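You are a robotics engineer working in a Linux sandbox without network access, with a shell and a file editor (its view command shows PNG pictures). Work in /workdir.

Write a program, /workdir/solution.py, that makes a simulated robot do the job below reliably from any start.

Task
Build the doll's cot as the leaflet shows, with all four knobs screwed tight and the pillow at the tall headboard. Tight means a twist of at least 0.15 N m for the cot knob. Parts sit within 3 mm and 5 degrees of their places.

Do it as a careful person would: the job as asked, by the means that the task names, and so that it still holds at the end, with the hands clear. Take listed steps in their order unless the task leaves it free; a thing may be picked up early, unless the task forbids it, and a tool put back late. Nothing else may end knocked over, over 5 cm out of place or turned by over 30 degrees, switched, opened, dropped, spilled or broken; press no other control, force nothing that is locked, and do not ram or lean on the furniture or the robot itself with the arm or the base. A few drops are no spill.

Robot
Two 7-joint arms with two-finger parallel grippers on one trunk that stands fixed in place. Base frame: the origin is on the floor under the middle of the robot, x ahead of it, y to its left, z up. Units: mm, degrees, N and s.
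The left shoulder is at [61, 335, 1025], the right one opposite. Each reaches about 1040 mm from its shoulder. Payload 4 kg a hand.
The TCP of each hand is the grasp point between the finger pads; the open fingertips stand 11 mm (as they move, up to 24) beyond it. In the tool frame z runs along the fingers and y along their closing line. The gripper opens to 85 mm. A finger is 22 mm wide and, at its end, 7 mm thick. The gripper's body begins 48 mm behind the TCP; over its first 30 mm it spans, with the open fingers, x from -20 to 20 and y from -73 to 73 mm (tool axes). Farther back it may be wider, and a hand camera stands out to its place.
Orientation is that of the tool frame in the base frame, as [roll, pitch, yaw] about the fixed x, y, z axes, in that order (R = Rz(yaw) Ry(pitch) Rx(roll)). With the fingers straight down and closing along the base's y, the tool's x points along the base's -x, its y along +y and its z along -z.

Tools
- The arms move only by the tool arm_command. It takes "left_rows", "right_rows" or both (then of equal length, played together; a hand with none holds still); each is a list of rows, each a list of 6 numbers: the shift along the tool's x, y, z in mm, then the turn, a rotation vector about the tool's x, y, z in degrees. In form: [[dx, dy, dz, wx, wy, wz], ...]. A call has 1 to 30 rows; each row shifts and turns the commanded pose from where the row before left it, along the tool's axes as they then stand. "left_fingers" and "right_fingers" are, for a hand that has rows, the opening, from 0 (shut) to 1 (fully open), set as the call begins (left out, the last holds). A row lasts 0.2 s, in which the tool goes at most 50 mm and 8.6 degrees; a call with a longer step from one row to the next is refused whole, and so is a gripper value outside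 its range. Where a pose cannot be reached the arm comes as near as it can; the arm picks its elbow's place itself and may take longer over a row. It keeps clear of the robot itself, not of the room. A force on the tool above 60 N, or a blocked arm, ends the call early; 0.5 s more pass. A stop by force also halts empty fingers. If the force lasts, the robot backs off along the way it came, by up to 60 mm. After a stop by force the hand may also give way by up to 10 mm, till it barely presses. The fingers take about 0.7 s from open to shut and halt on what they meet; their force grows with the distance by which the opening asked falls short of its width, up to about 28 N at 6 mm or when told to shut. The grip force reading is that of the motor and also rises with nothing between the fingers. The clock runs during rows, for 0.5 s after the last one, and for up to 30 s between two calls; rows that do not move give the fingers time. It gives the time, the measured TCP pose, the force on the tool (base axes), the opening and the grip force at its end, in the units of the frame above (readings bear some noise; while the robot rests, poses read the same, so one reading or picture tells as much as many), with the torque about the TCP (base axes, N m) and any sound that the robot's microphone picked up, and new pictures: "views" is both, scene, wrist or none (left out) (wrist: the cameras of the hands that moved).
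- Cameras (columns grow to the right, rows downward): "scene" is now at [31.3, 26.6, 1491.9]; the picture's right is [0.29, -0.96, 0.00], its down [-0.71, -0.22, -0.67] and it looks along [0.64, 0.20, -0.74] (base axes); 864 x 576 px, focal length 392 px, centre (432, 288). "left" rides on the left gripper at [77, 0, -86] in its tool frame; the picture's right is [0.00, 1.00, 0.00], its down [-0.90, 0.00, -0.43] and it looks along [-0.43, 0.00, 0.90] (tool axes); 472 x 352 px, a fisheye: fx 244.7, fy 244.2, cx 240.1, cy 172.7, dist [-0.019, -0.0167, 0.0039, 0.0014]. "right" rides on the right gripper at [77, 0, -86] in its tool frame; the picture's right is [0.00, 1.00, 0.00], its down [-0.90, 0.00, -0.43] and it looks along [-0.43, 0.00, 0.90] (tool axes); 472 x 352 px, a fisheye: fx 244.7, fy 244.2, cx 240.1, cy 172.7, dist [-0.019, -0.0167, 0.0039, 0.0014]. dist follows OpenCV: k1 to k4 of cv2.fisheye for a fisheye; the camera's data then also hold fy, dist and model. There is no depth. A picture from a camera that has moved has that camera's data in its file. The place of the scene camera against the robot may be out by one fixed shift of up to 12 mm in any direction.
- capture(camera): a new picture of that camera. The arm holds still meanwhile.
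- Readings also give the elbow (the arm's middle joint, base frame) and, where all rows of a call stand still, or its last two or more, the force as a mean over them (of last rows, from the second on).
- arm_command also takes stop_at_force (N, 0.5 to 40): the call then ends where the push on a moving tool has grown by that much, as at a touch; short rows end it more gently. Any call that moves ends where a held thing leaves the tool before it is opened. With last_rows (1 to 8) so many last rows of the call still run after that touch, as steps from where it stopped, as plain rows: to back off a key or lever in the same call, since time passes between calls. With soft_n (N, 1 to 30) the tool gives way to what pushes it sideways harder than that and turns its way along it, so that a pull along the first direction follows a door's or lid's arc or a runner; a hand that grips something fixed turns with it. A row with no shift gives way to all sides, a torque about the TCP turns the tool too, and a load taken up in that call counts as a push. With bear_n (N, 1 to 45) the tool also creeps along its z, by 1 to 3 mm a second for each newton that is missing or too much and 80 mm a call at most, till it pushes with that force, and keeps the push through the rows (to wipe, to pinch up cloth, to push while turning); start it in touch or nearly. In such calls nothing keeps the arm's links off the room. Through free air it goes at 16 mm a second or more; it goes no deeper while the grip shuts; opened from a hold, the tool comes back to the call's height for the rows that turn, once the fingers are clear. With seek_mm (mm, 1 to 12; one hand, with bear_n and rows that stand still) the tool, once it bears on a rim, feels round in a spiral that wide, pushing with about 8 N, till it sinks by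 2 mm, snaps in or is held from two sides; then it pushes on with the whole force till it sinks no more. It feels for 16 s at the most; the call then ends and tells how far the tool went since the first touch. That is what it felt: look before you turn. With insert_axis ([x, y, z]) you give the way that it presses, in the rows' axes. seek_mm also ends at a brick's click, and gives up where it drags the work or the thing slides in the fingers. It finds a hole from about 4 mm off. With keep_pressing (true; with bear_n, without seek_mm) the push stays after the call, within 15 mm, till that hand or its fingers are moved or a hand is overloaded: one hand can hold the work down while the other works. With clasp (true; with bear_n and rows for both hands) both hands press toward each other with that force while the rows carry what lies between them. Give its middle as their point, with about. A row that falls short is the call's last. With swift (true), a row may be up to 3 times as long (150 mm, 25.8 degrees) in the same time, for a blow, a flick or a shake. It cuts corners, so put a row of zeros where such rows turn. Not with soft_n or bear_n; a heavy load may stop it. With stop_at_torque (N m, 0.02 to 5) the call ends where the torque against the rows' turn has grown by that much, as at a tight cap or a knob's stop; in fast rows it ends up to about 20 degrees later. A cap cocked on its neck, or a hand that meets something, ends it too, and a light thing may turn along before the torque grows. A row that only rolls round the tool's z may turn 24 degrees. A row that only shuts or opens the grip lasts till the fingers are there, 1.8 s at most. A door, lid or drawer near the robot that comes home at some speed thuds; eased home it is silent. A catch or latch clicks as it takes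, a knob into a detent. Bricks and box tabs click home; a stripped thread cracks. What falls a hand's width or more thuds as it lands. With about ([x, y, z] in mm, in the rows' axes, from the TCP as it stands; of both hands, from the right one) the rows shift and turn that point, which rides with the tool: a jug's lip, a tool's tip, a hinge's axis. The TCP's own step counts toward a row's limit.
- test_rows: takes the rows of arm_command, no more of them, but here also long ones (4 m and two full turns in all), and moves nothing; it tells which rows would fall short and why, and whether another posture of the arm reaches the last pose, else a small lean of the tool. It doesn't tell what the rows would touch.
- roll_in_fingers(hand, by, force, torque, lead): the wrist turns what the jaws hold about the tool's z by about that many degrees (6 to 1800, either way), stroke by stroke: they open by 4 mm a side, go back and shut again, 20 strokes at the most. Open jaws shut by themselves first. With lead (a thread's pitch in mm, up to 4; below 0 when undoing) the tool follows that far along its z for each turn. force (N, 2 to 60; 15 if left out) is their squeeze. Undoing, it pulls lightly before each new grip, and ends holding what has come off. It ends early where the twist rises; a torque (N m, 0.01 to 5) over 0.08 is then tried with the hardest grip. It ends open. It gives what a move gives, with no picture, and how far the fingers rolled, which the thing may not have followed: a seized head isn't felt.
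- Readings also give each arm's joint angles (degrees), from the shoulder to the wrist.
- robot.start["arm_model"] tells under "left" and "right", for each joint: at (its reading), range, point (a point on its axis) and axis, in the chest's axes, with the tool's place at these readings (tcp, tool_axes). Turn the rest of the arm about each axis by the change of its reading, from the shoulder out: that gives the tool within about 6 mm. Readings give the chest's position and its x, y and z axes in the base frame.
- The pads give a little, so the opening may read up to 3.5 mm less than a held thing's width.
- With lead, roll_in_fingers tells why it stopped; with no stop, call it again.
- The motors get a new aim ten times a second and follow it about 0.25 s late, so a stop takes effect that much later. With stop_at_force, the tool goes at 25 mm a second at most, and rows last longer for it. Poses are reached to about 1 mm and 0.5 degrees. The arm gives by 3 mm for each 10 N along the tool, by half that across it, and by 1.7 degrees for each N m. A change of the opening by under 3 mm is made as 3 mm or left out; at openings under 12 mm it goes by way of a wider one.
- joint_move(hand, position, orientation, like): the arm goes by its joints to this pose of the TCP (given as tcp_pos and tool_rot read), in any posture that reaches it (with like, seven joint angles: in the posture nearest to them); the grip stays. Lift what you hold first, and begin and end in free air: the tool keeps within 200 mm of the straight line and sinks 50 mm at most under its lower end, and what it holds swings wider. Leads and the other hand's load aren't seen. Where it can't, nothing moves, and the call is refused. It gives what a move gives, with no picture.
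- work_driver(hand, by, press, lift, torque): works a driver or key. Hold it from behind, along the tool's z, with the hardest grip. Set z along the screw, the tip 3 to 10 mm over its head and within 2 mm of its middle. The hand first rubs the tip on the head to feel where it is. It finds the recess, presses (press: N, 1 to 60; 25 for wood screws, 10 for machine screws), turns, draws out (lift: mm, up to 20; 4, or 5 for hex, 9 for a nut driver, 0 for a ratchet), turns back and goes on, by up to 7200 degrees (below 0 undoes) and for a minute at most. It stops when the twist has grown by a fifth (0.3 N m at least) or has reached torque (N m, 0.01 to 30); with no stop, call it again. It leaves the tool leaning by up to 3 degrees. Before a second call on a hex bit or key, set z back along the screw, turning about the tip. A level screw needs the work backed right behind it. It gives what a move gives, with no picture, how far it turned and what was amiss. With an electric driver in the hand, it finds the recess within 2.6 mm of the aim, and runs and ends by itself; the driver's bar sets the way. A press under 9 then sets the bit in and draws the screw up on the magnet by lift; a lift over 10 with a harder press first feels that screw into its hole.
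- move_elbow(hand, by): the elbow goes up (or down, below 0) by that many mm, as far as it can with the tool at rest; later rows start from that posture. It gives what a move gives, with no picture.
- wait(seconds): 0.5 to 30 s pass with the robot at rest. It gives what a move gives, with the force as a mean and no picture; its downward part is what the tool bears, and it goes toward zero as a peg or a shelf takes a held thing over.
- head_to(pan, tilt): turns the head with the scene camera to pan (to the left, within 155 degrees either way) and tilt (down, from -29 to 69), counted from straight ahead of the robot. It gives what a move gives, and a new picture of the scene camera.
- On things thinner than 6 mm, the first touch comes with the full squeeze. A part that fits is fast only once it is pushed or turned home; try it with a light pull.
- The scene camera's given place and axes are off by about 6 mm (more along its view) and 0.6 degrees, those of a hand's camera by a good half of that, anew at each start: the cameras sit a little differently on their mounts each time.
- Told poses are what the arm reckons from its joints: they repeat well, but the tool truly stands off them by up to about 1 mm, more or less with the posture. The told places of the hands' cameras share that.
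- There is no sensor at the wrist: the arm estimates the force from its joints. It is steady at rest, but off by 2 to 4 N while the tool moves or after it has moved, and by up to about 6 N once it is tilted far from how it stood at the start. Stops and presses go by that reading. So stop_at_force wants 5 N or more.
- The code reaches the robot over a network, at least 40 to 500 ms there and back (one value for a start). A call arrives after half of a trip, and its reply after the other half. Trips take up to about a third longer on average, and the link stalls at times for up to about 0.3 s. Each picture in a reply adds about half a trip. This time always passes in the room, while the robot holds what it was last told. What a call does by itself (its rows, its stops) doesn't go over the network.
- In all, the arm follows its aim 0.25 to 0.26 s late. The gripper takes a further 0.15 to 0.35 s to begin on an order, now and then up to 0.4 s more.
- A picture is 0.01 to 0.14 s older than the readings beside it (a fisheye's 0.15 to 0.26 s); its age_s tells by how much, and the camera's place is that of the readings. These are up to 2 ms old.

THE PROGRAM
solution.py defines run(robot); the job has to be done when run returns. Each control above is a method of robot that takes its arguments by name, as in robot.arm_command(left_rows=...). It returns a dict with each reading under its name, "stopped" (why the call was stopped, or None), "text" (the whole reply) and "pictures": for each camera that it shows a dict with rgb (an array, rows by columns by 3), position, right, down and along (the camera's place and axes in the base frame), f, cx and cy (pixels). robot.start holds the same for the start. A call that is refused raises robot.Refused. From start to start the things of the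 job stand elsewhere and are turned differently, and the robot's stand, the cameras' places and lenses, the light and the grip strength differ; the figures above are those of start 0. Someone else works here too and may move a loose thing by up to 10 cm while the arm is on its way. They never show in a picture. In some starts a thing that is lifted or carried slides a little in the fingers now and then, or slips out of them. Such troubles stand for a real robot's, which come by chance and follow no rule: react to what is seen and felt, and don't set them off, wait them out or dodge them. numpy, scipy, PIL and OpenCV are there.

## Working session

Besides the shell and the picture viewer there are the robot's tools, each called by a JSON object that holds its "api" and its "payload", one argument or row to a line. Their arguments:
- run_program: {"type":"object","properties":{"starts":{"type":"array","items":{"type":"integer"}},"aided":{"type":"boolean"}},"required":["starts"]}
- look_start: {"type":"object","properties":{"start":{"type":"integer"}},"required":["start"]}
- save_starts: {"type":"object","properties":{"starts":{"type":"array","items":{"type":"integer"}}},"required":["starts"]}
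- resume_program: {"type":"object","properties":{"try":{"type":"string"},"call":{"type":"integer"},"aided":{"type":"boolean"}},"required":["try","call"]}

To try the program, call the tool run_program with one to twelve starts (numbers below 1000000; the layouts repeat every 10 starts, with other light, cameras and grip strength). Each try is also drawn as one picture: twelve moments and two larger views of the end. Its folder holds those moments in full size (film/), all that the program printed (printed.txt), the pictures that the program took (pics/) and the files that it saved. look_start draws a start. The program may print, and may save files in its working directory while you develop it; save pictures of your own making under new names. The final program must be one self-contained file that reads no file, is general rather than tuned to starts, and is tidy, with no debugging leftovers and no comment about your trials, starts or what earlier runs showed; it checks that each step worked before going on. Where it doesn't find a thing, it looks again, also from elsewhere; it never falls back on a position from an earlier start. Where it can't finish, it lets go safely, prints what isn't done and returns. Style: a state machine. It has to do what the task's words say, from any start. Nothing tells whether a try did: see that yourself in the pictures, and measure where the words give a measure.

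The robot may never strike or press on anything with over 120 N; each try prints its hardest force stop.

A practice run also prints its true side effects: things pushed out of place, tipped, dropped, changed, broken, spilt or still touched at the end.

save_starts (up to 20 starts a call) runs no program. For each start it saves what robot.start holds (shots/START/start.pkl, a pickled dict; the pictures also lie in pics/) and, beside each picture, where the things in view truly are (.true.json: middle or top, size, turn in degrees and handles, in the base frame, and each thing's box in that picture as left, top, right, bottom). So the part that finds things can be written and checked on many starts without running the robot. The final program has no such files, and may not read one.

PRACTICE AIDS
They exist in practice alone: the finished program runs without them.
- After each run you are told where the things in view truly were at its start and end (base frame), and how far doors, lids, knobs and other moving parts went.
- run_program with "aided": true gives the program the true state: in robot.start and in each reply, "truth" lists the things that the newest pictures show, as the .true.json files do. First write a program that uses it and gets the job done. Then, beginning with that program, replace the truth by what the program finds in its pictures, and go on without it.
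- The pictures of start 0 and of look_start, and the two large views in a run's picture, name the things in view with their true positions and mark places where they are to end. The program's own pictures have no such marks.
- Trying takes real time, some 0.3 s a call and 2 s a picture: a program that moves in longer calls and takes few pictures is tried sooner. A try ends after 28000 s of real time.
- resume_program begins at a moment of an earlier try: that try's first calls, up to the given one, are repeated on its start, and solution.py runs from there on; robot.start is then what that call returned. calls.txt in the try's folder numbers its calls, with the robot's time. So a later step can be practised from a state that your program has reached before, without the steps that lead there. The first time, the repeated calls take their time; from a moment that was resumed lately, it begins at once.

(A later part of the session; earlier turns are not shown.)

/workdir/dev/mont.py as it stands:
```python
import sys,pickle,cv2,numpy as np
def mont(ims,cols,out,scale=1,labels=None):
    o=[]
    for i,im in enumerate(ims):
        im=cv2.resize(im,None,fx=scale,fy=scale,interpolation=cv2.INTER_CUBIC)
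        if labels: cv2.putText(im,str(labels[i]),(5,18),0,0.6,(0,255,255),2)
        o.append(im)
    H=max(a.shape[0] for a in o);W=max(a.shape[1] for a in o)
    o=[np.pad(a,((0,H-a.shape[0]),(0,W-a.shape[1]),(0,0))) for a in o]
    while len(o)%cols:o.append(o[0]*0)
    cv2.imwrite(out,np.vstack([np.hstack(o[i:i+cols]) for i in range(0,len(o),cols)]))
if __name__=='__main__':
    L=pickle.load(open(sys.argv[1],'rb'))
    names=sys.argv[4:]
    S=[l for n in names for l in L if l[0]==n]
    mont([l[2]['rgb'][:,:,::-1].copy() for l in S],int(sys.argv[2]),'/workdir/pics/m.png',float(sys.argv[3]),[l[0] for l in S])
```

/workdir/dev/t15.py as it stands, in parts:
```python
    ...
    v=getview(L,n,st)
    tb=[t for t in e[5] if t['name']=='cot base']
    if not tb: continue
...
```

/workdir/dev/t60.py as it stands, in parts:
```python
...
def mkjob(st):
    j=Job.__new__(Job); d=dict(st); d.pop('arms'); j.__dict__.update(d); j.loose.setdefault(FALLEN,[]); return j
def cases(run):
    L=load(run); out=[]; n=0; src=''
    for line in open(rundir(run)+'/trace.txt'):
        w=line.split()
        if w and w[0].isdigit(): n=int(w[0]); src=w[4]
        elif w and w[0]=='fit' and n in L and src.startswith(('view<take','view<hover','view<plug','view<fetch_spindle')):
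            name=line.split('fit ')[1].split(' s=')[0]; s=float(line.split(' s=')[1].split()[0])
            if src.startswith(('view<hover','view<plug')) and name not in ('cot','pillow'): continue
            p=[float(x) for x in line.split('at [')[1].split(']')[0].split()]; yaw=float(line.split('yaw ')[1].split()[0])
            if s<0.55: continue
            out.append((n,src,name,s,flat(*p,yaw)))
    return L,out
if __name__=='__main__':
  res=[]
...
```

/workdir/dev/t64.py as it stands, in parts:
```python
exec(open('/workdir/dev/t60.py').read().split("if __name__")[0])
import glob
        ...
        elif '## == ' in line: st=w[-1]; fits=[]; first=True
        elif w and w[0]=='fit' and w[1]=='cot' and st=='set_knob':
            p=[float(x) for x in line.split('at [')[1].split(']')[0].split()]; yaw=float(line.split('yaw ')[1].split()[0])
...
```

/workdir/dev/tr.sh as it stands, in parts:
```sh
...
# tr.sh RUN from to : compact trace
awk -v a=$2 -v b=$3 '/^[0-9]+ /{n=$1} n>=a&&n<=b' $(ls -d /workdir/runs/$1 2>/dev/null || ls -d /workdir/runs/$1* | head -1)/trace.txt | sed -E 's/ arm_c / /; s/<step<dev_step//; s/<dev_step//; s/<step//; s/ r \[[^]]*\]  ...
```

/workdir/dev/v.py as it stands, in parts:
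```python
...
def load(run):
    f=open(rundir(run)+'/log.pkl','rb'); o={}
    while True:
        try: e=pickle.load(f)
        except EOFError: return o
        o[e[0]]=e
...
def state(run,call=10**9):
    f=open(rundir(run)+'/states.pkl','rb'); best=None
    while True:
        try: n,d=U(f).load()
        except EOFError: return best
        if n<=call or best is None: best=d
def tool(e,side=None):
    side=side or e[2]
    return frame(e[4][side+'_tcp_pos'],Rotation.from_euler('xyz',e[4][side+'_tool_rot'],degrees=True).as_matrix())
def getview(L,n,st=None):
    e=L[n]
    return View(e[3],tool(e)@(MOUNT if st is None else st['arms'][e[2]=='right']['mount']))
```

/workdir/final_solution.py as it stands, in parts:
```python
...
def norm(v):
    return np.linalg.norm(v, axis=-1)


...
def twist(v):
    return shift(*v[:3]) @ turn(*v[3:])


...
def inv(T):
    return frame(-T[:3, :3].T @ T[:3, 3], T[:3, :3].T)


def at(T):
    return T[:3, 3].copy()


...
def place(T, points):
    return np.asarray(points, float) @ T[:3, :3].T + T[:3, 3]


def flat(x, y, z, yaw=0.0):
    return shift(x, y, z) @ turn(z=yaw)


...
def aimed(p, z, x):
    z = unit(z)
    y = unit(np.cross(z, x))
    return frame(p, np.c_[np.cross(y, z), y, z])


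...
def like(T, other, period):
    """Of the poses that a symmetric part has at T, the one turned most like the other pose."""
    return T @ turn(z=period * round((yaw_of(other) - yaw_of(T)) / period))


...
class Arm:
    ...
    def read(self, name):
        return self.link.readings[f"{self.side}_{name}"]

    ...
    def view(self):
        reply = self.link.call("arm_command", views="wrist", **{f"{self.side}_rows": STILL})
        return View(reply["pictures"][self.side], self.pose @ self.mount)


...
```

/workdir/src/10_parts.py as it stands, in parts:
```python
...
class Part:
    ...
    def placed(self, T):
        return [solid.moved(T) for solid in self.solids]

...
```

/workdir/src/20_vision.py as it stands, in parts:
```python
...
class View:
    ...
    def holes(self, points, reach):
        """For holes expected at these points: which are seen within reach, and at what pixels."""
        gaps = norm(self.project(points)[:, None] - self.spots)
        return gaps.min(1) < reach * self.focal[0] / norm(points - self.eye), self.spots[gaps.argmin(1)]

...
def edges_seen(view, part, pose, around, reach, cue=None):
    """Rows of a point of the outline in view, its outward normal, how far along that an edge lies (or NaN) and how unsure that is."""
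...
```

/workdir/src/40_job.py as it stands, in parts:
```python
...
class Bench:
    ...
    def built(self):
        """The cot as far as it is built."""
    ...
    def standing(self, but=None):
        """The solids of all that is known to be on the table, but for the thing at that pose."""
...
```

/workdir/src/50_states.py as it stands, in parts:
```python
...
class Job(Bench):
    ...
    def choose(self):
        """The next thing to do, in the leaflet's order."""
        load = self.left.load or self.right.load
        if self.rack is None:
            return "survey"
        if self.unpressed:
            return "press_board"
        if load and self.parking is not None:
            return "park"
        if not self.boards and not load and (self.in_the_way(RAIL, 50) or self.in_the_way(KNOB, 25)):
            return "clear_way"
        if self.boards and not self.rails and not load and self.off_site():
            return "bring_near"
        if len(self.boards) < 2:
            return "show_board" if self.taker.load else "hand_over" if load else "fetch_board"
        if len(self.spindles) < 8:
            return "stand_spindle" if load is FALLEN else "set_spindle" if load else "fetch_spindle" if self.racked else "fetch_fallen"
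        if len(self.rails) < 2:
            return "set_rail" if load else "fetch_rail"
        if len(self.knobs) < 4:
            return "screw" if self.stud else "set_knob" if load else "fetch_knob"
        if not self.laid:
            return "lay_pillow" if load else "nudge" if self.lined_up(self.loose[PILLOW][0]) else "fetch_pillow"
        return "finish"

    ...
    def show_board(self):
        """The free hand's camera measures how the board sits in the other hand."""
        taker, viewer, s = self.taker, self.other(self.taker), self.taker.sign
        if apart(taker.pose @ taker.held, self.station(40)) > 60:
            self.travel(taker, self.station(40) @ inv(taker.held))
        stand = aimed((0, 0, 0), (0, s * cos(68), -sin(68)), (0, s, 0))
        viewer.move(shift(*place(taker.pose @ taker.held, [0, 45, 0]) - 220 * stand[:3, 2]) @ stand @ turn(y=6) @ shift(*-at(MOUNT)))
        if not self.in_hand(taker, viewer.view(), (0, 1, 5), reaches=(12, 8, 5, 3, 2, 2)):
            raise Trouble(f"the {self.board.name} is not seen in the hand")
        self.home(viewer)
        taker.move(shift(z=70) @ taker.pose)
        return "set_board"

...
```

View /workdir/pics/m.png

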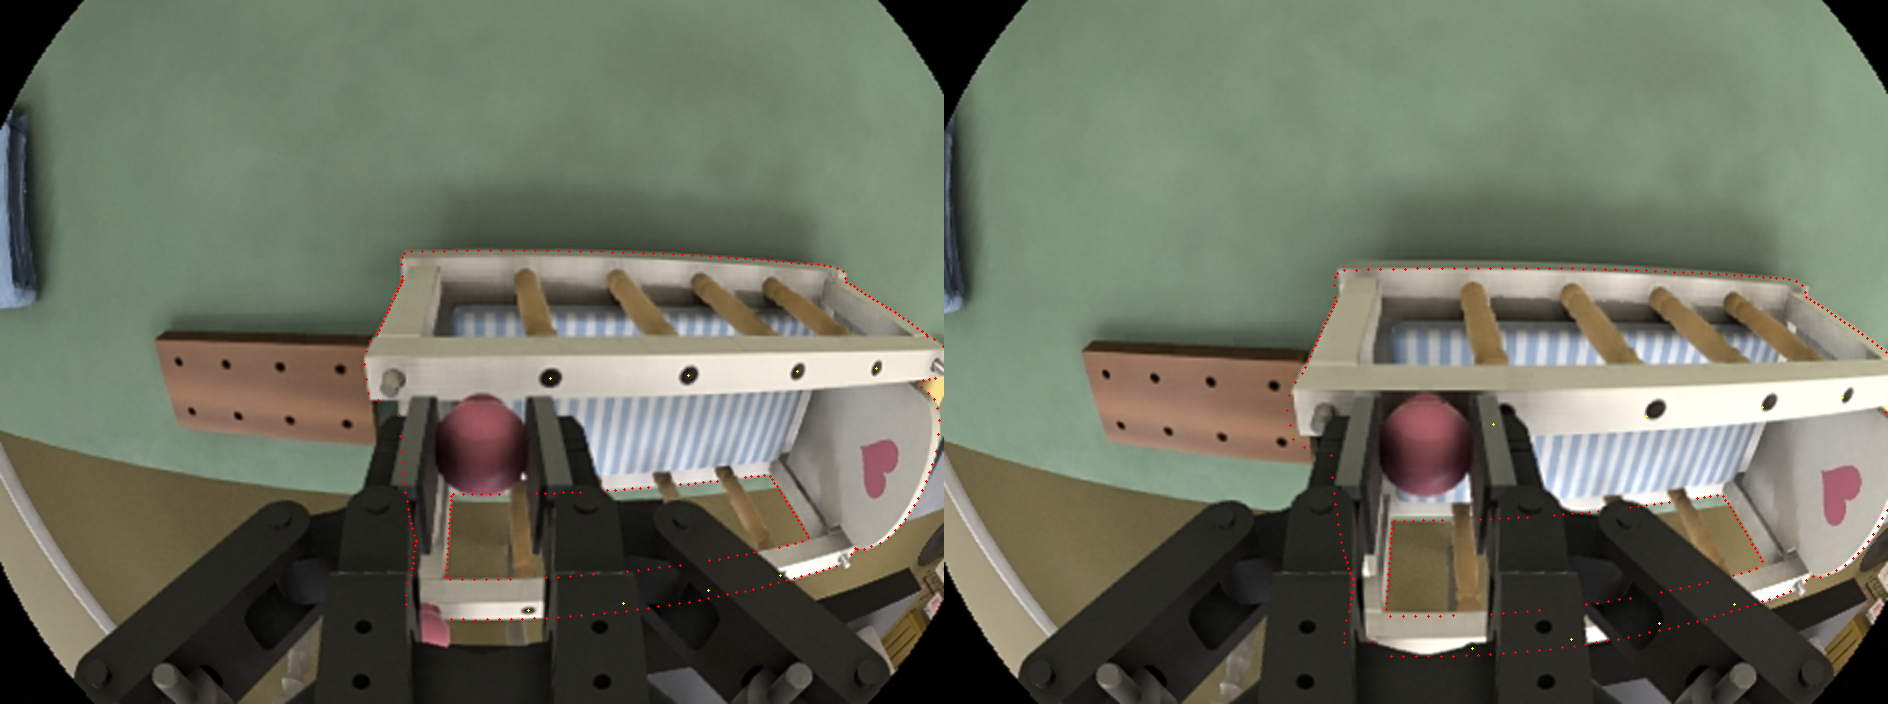

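```bash
cd /workdir && cat > dev/t65.py <<'EOF'
exec(open('/workdir/dev/t60.py').read().split("if __name__")[0])
def fitv(view, part, pose, around, reaches=(8, 5, 3, 2, 2), hn=0.25, edges=True):
    free=[0,1,5]; score=0
    for reach in reaches:
        rows = [edges_seen(view, part, pose, around, reach)] if edges else [np.zeros((0,8))]
        seen, spots = view.holes(place(pose, part.holes), reach)
        eye = place(inv(pose), view.eye)
        for hole, ray in zip(part.holes[seen], view.ray(spots[seen]) @ pose[:3, :3]):
            rows.append([[*hole, *a, a @ (eye - hole), hn] for a in aimed(hole, ray, (1, 0.3, 0.2))[:3, :2].T])
        rows = np.vstack(rows)
        visible, rows = len(rows), rows[~np.isnan(rows[:, 6])]
        if len(rows) < (8 if edges else 6): return pose, 0.0, 0, 0
        p, out, gap, noise = rows[:, :3], rows[:, 3:6], rows[:, 6], rows[:, 7]
        A = np.c_[out, np.radians(np.cross(p, out))][:, free]
        step = np.zeros(6)
        for spread in (reach, reach / 2, 1, 1):
            miss = (gap - A @ step[free]) / noise
            weight = 1 / noise ** 2 / (1 + (miss / max(spread, 1)) ** 2)
            step[free] = np.linalg.solve(A.T * weight @ A + 0.01 * np.eye(len(free)), A.T * weight @ gap)
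        pose = pose @ twist(step)
        on=(np.abs(gap - A @ step[free]) < 0.5 + 2 * noise)
        support = on.sum() / max(visible, 12); score=(on/noise**2).sum()
    return pose, support, score, int(seen.sum())
res=[]
for run in sys.argv[2:]:
    L,cs=cases(run); prev=None
    for n,src,name,s,T in cs:
        if name!='cot': continue
        st=state(run,n-1); job=mkjob(st); view=getview(L,n,st); part=job.built(); around=job.standing(job.cot)
        G=prev if src.startswith('view<plug') else job.cot; prev=T
        key=src.split('<step')[0].split('<')[-1]
        if key not in('set_knob','set_rail','set_spindle','screw','set_board'): continue
        for side,a in zip(('left','right'),st['arms']):
            if a['load']: around+=a['load'].placed(tool(L[n],side)@a['held'])
        tr=[t for t in L[n][5] if t['name']=='cot base']
        truth=like(flat(*tr[0]['centre'][:2],T[2,3],tr[0]['yaw']),T,180) if tr else None
        out=dict(A=fitv(view,part,G,around),B=fitv(view,part,G,around,hn=0.12),N=fitv(view,part,G,around,reaches=(3,2,2)),H=fitv(view,part,G,around,reaches=(6,3,2),edges=False))
        out['D']=fitv(view,part,out['H'][0],around,reaches=(3,2,2),hn=0.12)
        res.append((run,n,key,src.split('<')[1],at(tool(L[n])),G,truth,out))
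pickle.dump(res,open(sys.argv[1],'wb'))
EOF
R=$(ls runs | grep '^048_'); B=$(ls runs | grep '^052_'); python dev/t65.py /tmp/a.pkl $R > /tmp/a.log 2>&1 & python dev/t65.py /tmp/b.pkl $B > /tmp/b.log 2>&1; wait; tail -n 5 /tmp/a.log /tmp/b.log
cat > dev/t66.py <<'EOF'
exec(open('/workdir/dev/v.py').read())
import collections
res=sum([pickle.load(open(f,'rb')) for f in ('/tmp/a.pkl','/tmp/b.pkl')],[])
G=collections.defaultdict(list)
for r in res: G[r[2],r[3]].append(r)
for k,v in sorted(G.items()):
    print(k,len(v),'holes',np.bincount([r[7]['H'][3] for r in v]))
    for name in 'ABNHDC':
        e=[]
        for run,n,_,_,tcp,g,truth,o in v:
            o['C']=max(o['A'],o['N'],key=lambda f:f[2])
            if truth is None or (name=='H' and o['H'][3]<3): continue
            loc=place(inv(truth),tcp); d=(place(o[name][0],loc)-tcp)@truth[:3,:3]
            e.append((norm(d[:2]),d[0],d[1],run[-2:],n))
        if not e: continue
        a=np.array([x[:3] for x in e]); e.sort(reverse=True)
        print('   ',name,'mean',a[:,1:].mean(0),'sd',a[:,1:].std(0),'worst',' '.join(f'{x[0]:.1f}({x[3]}:{x[4]})' for x in e[:6]))
EOF
python dev/t66.py
```

```text
==> /tmp/a.log <==

==> /tmp/b.log <==
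('screw', 'hover') 95 holes [ 0  0  0  0 24  1 23 34 13]
    A mean [0.14 0.36] sd [0.68 1.09] worst 4.0(80:642) 3.3(66:686) 2.7(81:889) 2.6(65:703) 2.4(48:801) 2.2(t1:884)
    B mean [0.12 0.23] sd [0.68 1.05] worst 3.4(80:642) 3.1(66:686) 2.8(81:889) 2.4(48:801) 2.2(80:519) 2.2(t1:884)
    N mean [0.15 0.34] sd [0.67 1.08] worst 4.0(80:642) 3.3(66:686) 2.6(65:703) 2.5(81:889) 2.4(48:801) 2.2(t1:884)
    H mean [ 0.21 -0.52] sd [0.85 1.06] worst 3.0(86:673) 3.0(66:686) 3.0(48:801) 2.9(83:646) 2.7(49:828) 2.4(83:522)
    D mean [0.13 0.18] sd [0.66 1.02] worst 3.2(80:642) 3.1(66:686) 2.4(48:801) 2.2(80:519) 2.1(81:889) 2.0(49:828)
    C mean [0.15 0.34] sd [0.68 1.08] worst 4.0(80:642) 3.3(66:686) 2.6(65:703) 2.5(81:889) 2.4(48:801) 2.2(t1:884)
('set_board', 'hover') 72 holes [ 1  0  0  0  0  0  2 29 34  5  1]
    A mean [0.41 1.09] sd [ 1.27 10.13] worst 86.7(t3:104) 2.5(57:190) 2.2(87:175) 2.0(84:88) 1.9(49:115) 1.9(66:209)
    B mean [0.41 1.13] sd [ 1.27 10.12] worst 86.7(t3:104) 2.4(57:190) 2.2(87:175) 2.0(84:88) 1.9(49:115) 1.9(66:209)
    N mean [0.41 1.09] sd [ 1.27 10.13] worst 86.7(t3:104) 2.5(57:190) 2.2(87:175) 2.0(84:88) 1.9(49:115) 1.9(66:209)
    H mean [0.27 0.11] sd [0.62 0.79] worst 2.3(49:115) 2.2(65:163) 2.1(80:84) 2.0(57:190) 1.9(84:88) 1.8(82:147)
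    D mean [0.41 1.13] sd [ 1.27 10.12] worst 86.7(t3:104) 2.4(57:190) 2.2(87:175) 2.0(84:88) 1.9(49:115) 1.8(66:209)
    C mean [0.41 1.09] sd [ 1.27 10.13] worst 86.7(t3:104) 2.5(57:190) 2.2(87:175) 2.0(84:88) 1.9(49:115) 1.9(66:209)
('set_board', 'plug') 24 holes [ 0  0  0  0  0  0  0  0 22  2]
    A mean [0.32 0.1 ] sd [0.58 0.76] worst 2.3(49:118) 1.7(84:92) 1.5(66:148) 1.5(87:120) 1.4(48:123) 1.2(80:88)
    B mean [0.32 0.18] sd [0.57 0.77] worst 2.3(49:118) 1.7(84:92) 1.5(48:123) 1.4(80:88) 1.4(66:148) 1.4(87:120)
    N mean [0.32 0.1 ] sd [0.58 0.76] worst 2.3(49:118) 1.7(84:92) 1.5(66:148) 1.5(87:120) 1.4(48:123) 1.2(80:88)
    H mean [0.31 0.41] sd [0.6 0.8] worst 2.7(49:118) 1.9(80:88) 1.7(48:123) 1.7(84:92) 1.4(66:148) 1.3(79:96)
    D mean [0.32 0.18] sd [0.57 0.77] worst 2.3(49:118) 1.7(84:92) 1.5(48:123) 1.4(80:88) 1.4(66:148) 1.4(87:120)
    C mean [0.32 0.1 ] sd [0.58 0.76] worst 2.3(49:118) 1.7(84:92) 1.5(66:148) 1.5(87:120) 1.4(48:123) 1.2(80:88)
('set_knob', 'hover') 104 holes [ 0  0  0  0 16 51 36  1]
    A mean [ 0.17 -0.17] sd [0.64 0.86] worst 3.1(49:592) 2.4(48:720) 2.1(85:547) 2.0(80:561) 2.0(66:605) 1.9(82:438)
    B mean [ 0.17 -0.23] sd [0.63 0.83] worst 2.4(48:720) 2.2(85:547) 2.1(66:605) 1.9(80:561) 1.9(49:892) 1.9(82:438)
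    N mean [ 0.17 -0.17] sd [0.64 0.86] worst 3.1(49:592) 2.4(48:720) 2.1(85:547) 2.0(80:561) 2.0(66:605) 1.9(82:438)
    H mean [ 0.16 -0.38] sd [0.71 0.93] worst 2.7(49:747) 2.6(48:720) 2.4(66:605) 2.2(85:547) 2.1(87:450) 2.1(t3:465)
    D mean [ 0.17 -0.24] sd [0.63 0.83] worst 2.4(48:720) 2.2(85:547) 2.1(66:605) 1.9(80:561) 1.9(82:438) 1.9(49:747)
    C mean [ 0.17 -0.17] sd [0.64 0.86] worst 3.1(49:592) 2.4(48:720) 2.1(85:547) 2.0(80:561) 2.0(66:605) 1.9(82:438)
('set_knob', 'plug') 103 holes [ 0  0  0 39 61  2  1]
    A mean [ 0.12 -0.2 ] sd [0.73 1.09] worst 5.2(88:598) 4.2(89:874) 3.5(48:847) 2.5(48:723) 2.2(66:608) 2.1(85:550)
    B mean [ 0.17 -0.23] sd [0.71 1.01] worst 5.2(88:598) 3.4(48:847) 2.5(48:723) 2.4(66:608) 2.2(85:550) 2.1(49:750)
    N mean [ 0.16 -0.27] sd [0.67 0.96] worst 5.1(88:598) 2.5(48:723) 2.2(66:608) 2.1(85:550) 2.1(84:787) 2.0(49:750)
    H mean [ 0.07 -0.43] sd [0.79 1.02] worst 3.0(48:723) 3.0(49:750) 2.9(49:895) 2.7(51:800) 2.6(66:608) 2.4(51:682)
    D mean [ 0.16 -0.31] sd [0.63 0.85] worst 2.5(48:723) 2.4(66:608) 2.2(85:550) 2.1(49:750) 2.0(48:478) 2.0(80:564)
    C mean [ 0.16 -0.27] sd [0.67 0.96] worst 5.1(88:598) 2.5(48:723) 2.2(66:608) 2.1(85:550) 2.1(84:787) 2.1(49:750)
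('set_rail', 'hover') 48 holes [24  0  0  0 24]
    A mean [-0.21  0.1 ] sd [0.66 0.69] worst 2.2(66:425) 1.9(t3:433) 1.8(48:435) 1.7(51:408) 1.5(80:403) 1.5(86:416)
    B mean [-0.2   0.11] sd [0.66 0.7 ] worst 2.2(66:425) 2.0(t3:433) 1.8(48:435) 1.6(51:408) 1.6(80:403) 1.5(86:416)
    N mean [-0.21  0.1 ] sd [0.66 0.69] worst 2.2(66:425) 1.9(t3:433) 1.8(48:435) 1.7(51:408) 1.5(80:403) 1.5(86:416)
    H mean [0.18 0.46] sd [0.96 0.75] worst 2.2(t3:433) 2.2(52:401) 1.8(80:403) 1.7(51:408) 1.7(48:435) 1.6(66:455)
    D mean [-0.2   0.12] sd [0.66 0.7 ] worst 2.2(66:425) 2.0(t3:433) 1.8(48:435) 1.6(51:408) 1.6(80:403) 1.5(86:416)
    C mean [-0.21  0.1 ] sd [0.66 0.69] worst 2.2(66:425) 1.9(t3:433) 1.8(48:435) 1.7(51:408) 1.5(80:403) 1.5(86:416)
('set_rail', 'plug') 48 holes [24  0  0  0 24]
    A mean [-0.24  0.11] sd [0.66 0.62] worst 1.8(t3:436) 1.8(66:428) 1.6(48:439) 1.5(t1:386) 1.5(51:411) 1.4(52:404)
    B mean [-0.22  0.13] sd [0.69 0.62] worst 1.9(t3:436) 1.8(66:428) 1.8(52:404) 1.6(48:439) 1.5(t1:386) 1.4(51:411)
    N mean [-0.24  0.11] sd [0.66 0.62] worst 1.8(t3:436) 1.8(66:428) 1.6(48:439) 1.5(t1:386) 1.5(51:411) 1.4(52:404)
    H mean [0.06 0.44] sd [0.9  0.64] worst 2.4(52:404) 2.1(t3:436) 1.7(80:406) 1.7(51:411) 1.3(66:458) 1.3(60:388)
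    D mean [-0.22  0.13] sd [0.68 0.62] worst 1.9(t3:436) 1.8(66:428) 1.8(52:404) 1.6(48:439) 1.5(t1:386) 1.4(51:411)
    C mean [-0.24  0.11] sd [0.66 0.62] worst 1.8(t3:436) 1.8(66:428) 1.6(48:439) 1.5(t1:386) 1.5(51:411) 1.4(52:404)
('set_spindle', 'hover') 192 holes [48  0  0 48  9 23 46 18]
    A mean [ 0.03 -0.05] sd [0.6  0.68] worst 2.2(66:404) 2.2(66:312) 2.1(86:274) 2.0(66:286) 2.0(66:264) 1.9(66:245)
    B mean [ 0.06 -0.07] sd [0.6  0.69] worst 2.2(66:312) 2.2(66:404) 2.1(66:286) 2.1(86:274) 2.0(66:264) 1.9(66:245)
    N mean [ 0.03 -0.05] sd [0.6  0.68] worst 2.2(66:404) 2.2(66:312) 2.1(86:274) 2.0(66:286) 2.0(66:264) 1.9(66:245)
    H mean [ 0.11 -0.14] sd [0.64 0.69] worst 2.2(66:312) 2.2(66:286) 2.2(81:262) 2.0(86:274) 2.0(66:264) 2.0(66:245)
    D mean [ 0.06 -0.07] sd [0.6  0.69] worst 2.2(66:312) 2.2(66:404) 2.1(66:286) 2.1(86:274) 2.0(66:264) 1.9(66:245)
    C mean [ 0.03 -0.05] sd [0.6  0.68] worst 2.2(66:404) 2.2(66:312) 2.1(86:274) 2.0(66:286) 2.0(66:264) 1.9(66:245)
('set_spindle', 'plug') 192 holes [48  0  0 49 12 12 48 23]
    A mean [ 0.04 -0.04] sd [0.6  0.69] worst 2.3(66:315) 2.1(66:289) 2.0(66:384) 2.0(66:407) 2.0(66:249) 1.9(66:267)
    B mean [ 0.06 -0.05] sd [0.6  0.69] worst 2.3(66:315) 2.1(66:289) 2.0(66:384) 1.9(66:407) 1.9(66:249) 1.9(66:267)
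    N mean [ 0.04 -0.04] sd [0.6  0.69] worst 2.3(66:315) 2.1(66:289) 2.0(66:384) 2.0(66:407) 2.0(66:249) 1.9(66:267)
    H mean [ 0.09 -0.09] sd [0.62 0.71] worst 2.3(66:315) 2.1(66:289) 2.0(66:249) 2.0(66:267) 1.9(85:328) 1.9(48:321)
    D mean [ 0.06 -0.05] sd [0.6  0.69] worst 2.3(66:315) 2.1(66:289) 2.0(66:384) 1.9(66:407) 1.9(66:249) 1.9(66:267)
    C mean [ 0.04 -0.04] sd [0.6  0.69] worst 2.3(66:315) 2.1(66:289) 2.0(66:384) 2.0(66:407) 2.0(66:249) 1.9(66:267)
```

```bash
cd /workdir && awk '/^[0-9]+ /{n=$1} n>=880' runs/052_start88/trace.txt | grep -E "##|fit knob|truth|grip<take|feel<take|let_go" | grep -v "## == choose" | sed -E 's/spin\([^ ]* //g; s/(base|head|foot|rail)\([^ ]* //g; s/<step<dev_step//; s/ r \[[^]]*\] F.*op/ op/' | cut -c1-190 | awk '!(/truth/ && $0==last){print} /truth/{last=$0}' | sed -n 1,140p
```

```text
  ## roll 7 the twist at the wrist rose to the torque asked for 47.0
  ## hard 0.35 25.9
  ## roll 8 the twist at the wrist rose to the torque asked for 2.0
  ## knob high -0.3
  ## == fetch_knob
     truth pill(600,-58,751)@-93.0/0 knob(682,391,886)@-20.0/0 knob(550,385,886)@99.0/0
     fit knob s=0.77 at [809.1  697.9  755.69] yaw -0.00 d [ 0.76  0.03  0.    0.    0.   -0.  ]
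     fit knob s=0.70 at [808.94 697.67 754.35] yaw -27.00 d [-0.04 -0.27 -1.34  0.    0.    0.  ]
  ## knob axis [808.94 697.67 754.35] 142 180
     fit knob s=0.59 at [812.29 697.44 754.35] yaw 90.00 d [-0.24 -3.35  0.    0.    0.   -0.  ]
922 1879.5 l arm_c slide<feel<take<carry<ferry<fetch<fetch_knob {'stop_at_force': 9} p [792.3, 693.7, 793.8] opped in row 4 (left hand): the force on the tool changed by as much as was asked
  ## trouble fetch_knob Trouble('the fingers met something over the knob')
  ## == recover
  ## == fetch_knob
     fit knob s=0.80 at [803.68 675.26 755.69] yaw -0.00 d [-0.61 -0.17  0.    0.    0.   -0.  ]
     fit knob s=0.85 at [804.05 675.43 753.66] yaw 90.00 d [ 0.17 -0.37 -2.03  0.    0.    0.  ]
  ## knob axis [804.05 675.43 753.66] 134 120
     fit knob s=0.53 at [807.22 673.21 753.66] yaw 30.00 d [ 1.63 -3.51  0.    0.    0.    0.  ]
  ## NOT THERE knob
     fit knob s=0.80 at [804.07 674.52 755.69] yaw 0.00 d [ 0.02 -0.91  0.    0.    0.    0.  ]
     fit knob s=0.55 at [805.39 671.39 755.69] yaw 30.00 d [-0.43 -3.38  0.    0.    0.    0.  ]
  ## NOT THERE knob
     fit knob s=0.80 at [803.86 675.01 755.69] yaw 0.00 d [-0.22  0.48  0.    0.    0.    0.  ]
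     fit knob s=0.55 at [805.14 671.45 755.69] yaw 30.00 d [-0.66 -3.72  0.    0.    0.    0.  ]
  ## NOT THERE knob
     fit knob s=0.80 at [803.95 675.23 755.69] yaw 0.00 d [0.09 0.22 0.   0.   0.   0.  ]
     fit knob s=0.55 at [805.08 671.09 755.69] yaw 30.00 d [-1.09 -4.15  0.    0.    0.    0.  ]
  ## NOT THERE knob
     fit knob s=0.77 at [803.63 675.01 755.69] yaw -0.00 d [-0.31 -0.22  0.    0.    0.   -0.  ]
  ## trouble fetch_knob Trouble('the knob does not stay where it was seen')
  ## == recover
  ## == fetch_knob
     fit knob s=0.80 at [803.77 674.98 755.69] yaw 0.00 d [ 0.14 -0.02  0.    0.    0.    0.  ]
     fit knob s=0.84 at [803.95 675.2  754.  ] yaw 30.00 d [ 0.27  0.1  -1.69  0.    0.    0.  ]
  ## knob axis [803.95 675.2  754.  ] 134 126
     fit knob s=0.44 at [807.26 674.09 754.  ] yaw 36.00 d [ 2.02 -2.84  0.    0.    0.    0.  ]
  ## NOT THERE knob
     fit knob s=0.77 at [804.   675.37 755.69] yaw 0.00 d [0.05 0.17 0.   0.   0.   0.  ]
     fit knob s=0.46 at [805.73 671.82 755.69] yaw 36.00 d [-0.69 -3.88  0.    0.    0.    0.  ]
  ## NOT THERE knob
     fit knob s=0.80 at [803.8  675.09 755.69] yaw -0.00 d [-0.2  -0.28  0.    0.    0.   -0.  ]
     fit knob s=0.55 at [803.44 669.79 755.69] yaw 36.00 d [-3.41 -4.07  0.    0.    0.    0.  ]
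1005 2044.7 l arm_c slide<feel<take<carry<ferry<fetch<fetch_knob {'stop_at_force': 9} p [795.7, 660.6, 771.6] op 40.0 0.1 j [-24, 70, -18, 45, 42, 47, 126]  
1007 2046.9 l arm_c grip<take<carry<ferry<fetch<fetch_knob<step {'left_fingers': 0.0} p [797.2, 661.9, 774.9] op 14.8 25.6 j [-24, 70, -18, 44, 42, 47, 126]  
1008 2048.3 l arm_c grip<take<carry<ferry<fetch<fetch_knob<step {'left_fingers': 0.47058823529411764} p [796.7, 661.3, 772.1] op 39.6 0.0 j [-24, 71, -18, 43, 42, 48, 127]  
  ## trouble fetch_knob Trouble('the knob is not between the fingers')
  ## == recover
  ## == fetch_knob
     fit knob s=1.00 at [812.07 677.75 755.69] yaw 0.00 d [ 0.62 -0.04  0.    0.    0.    0.  ]
     fit knob s=1.00 at [812.6  677.61 754.28] yaw 36.00 d [ 0.35 -0.43 -1.41  0.    0.    0.  ]
  ## knob axis [812.6  677.61 754.28] 166 72
     fit knob s=0.83 at [816.43 679.64 754.28] yaw -18.00 d [3.01 3.12 0.   0.   0.   0.  ]
1036 2099.6 l arm_c slide<feel<take<carry<ferry<fetch<fetch_knob {'stop_at_force': 9} p [808.2, 671.4, 771.1] op 40.0 0.2 j [-28, 72, -22, 43, 42, 45, 139]  
1039 2103.2 l arm_c grip<take<carry<ferry<fetch<fetch_knob<step {'left_fingers': 0.0} p [807.9, 673.5, 769.2] op 24.5 26.1 j [-28, 73, -22, 41, 42, 46, 140]  
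  ## == park
1044 2117.4 l arm_c grip<let_go<put_down<park {'left_fingers': 0.4764705882352941} p [568.8, 15.1, 769.1] op 41.2 0.0 j [17, 69, -10, 46, -12, 82, -49]  
  ## == fetch_knob
     fit knob s=1.00 at [564.33  11.3  755.69] yaw -0.00 d [ 0.33 -0.7   0.    0.    0.   -0.  ]
     fit knob s=1.00 at [563.61  11.59 753.22] yaw 150.00 d [ 0.76  0.11 -2.47  0.    0.    0.  ]
  ## knob axis [563.61  11.59 753.22] 166 -126
     fit knob s=0.74 at [563.2   12.   753.22] yaw 144.00 d [ 0.57 -0.1   0.    0.    0.    0.  ]
1066 2156.0 l arm_c slide<feel<take<carry<fetch<fetch_knob<step {'stop_at_force': 9} p [558.7, 6.2, 768.9] op 40.0 0.1 j [34, 61, -24, 70, 50, 68, 52]  
1068 2158.6 l arm_c grip<take<carry<fetch<fetch_knob {'left_fingers': 0.0} p [558.5, 5.5, 769.9] op 24.8 26.4 j [34, 61, -24, 70, 50, 68, 52]  
  ## == park
1074 2171.2 l arm_c grip<let_go<put_down<park {'left_fingers': 0.48} p [568.7, 14.5, 767.3] op 41.2 0.1 j [9, 84, -49, 30, 17, 96, 121]  
  ## == fetch_knob
     fit knob s=1.00 at [560.89   6.08 755.69] yaw -0.00 d [-1.11  0.08  0.    0.    0.   -0.  ]
     fit knob s=0.86 at [560.17   6.12 752.5 ] yaw 120.00 d [ 0.39  0.6  -3.19  0.    0.    0.  ]
  ## knob axis [560.17   6.12 752.5 ] 102 -150
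     fit knob s=0.77 at [560.02   6.39 752.5 ] yaw 120.00 d [ 0.31 -0.    0.    0.    0.    0.  ]
1100 2215.6 l arm_c slide<feel<take<carry<fetch<fetch_knob<step {'stop_at_force': 9} p [553.7, 2.6, 769.9] op 39.6 0.0 j [32, 56, -26, 84, 60, 55, 63]  
1103 2219.0 l arm_c grip<take<carry<fetch<fetch_knob {'left_fingers': 0.0} p [553.5, 2.7, 768.8] op 23.9 26.0 j [32, 56, -25, 84, 60, 54, 62]  
  ## == park
1108 2234.7 l arm_c grip<let_go<put_down<park {'left_fingers': 0.46941176470588236} p [545.1, 1.6, 763.4] op 40.0 0.0 j [72, 70, 16, 86, 64, 58, -148]  
  ## == fetch_knob
     fit knob s=1.00 at [557.73   8.05 755.69] yaw -0.00 d [-0.27  0.05  0.    0.    0.   -0.  ]
     fit knob s=1.00 at [557.45   7.71 754.78] yaw -60.00 d [ 0.15 -0.42 -0.91  0.    0.    0.  ]
  ## knob axis [557.45   7.71 754.78] 0 0
     fit knob s=1.00 at [556.87   8.21 754.78] yaw -90.00 d [-0.5  -0.58  0.    0.    0.   -0.  ]
1126 2271.7 l arm_c slide<feel<take<fetch<fetch_knob {'stop_at_force': 9} p [556.6, 8.6, 766.7] op 40.0 0.2 j [27, 55, -11, 73, 12, 52, -11]  
1128 2274.2 l arm_c grip<take<fetch<fetch_knob {'left_fingers': 0.0} p [556.5, 8.6, 767.9] op 23.9 25.7 j [27, 56, -11, 72, 11, 54, -11]  
  ## == set_knob
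  ## knob slid -0.8
     fit knob s=0.87 at [691.8  175.51 887.69] yaw 2.40 d [0.24 0.   0.   0.   0.   0.  ]
  ## knob in hand [0.24 0.   0.   0.   0.   0.  ] 0.87
  ## high [ 0.4 -0.8  0.1] [0.3, 0.9, -1.6]
1144 2298.3 l arm_c grip<let_go<set_knob {'left_fingers': 0.4117647058823529} p [691.1, 146.9, 904.9] op 35.6 0.0 j [8, 58, -26, 43, 22, 82, 2]  
  ## == screw
     truth pill(600,-58,751)@-93.0/0 knob(682,391,886)@-20.0/0 knob(550,386,886)@99.0/0
  ## roll 7 the twist at the wrist rose to the torque asked for 31.0
  ## hard 0.33 25.6
  ## roll 8 the twist at the wrist rose to the torque asked for 2.0
  ## knob high -0.3
  ## == fetch_pillow
1251 2583.9 l arm_c slide<feel<take<fetch<fetch_pillow {'stop_at_force': 9} p [598.0, -57.2, 767.9] op 62.5 0.0 j [38, 59, 2, 62, 2, 53, -36]  
1252 2586.0 l arm_c grip<take<fetch<fetch_pillow {'left_fingers': 0.0} p [598.0, -57.3, 768.3] op 43.9 25.4 j [38, 59, 2, 62, 2, 53, -36]  
  ## == lay_pillow
     truth pill(621,238,924)@-88.0/0 knob(682,391,886)@-20.0/0 knob(550,386,886)@99.0/0
  ## pillow [-0.11 -0.55  0.1 ] 43.9 26.2
1261 2601.8 l arm_c grip<let_go<lay_pillow {'left_fingers': 0.6588235294117647} p [619.0, 238.2, 816.4] op 56.0 0.0 j [11, 44, 2, 87, 0, 42, -12]  
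  ## == nudge
     truth pill(621,238,799)@-88.0/0 knob(682,391,886)@-20.0/0 knob(550,386,886)@99.0/0
  ## pillow at -27.7 -0.2 -0.2 1.0 None
     truth pill(623,212,799)@-87.0/0 knob(682,391,886)@-20.0/0 knob(550,386,886)@99.0/0
  ## pillow at -54.0 -1.0 0.9 1.0 59.1
     truth pill(623,189,799)@-89.0/0 knob(682,391,886)@-20.0/0 knob(550,386,886)@99.0/0
  ## pillow at -77.4 0.1 -1.4 1.0 58.5
     truth pill(624,184,799)@-88.0/0 knob(682,391,886)@-20.0/0 knob(550,386,886)@99.0/0
  ## pillow at -82.9 0.0 -0.4 1.0 58.8
  ## == finish
```

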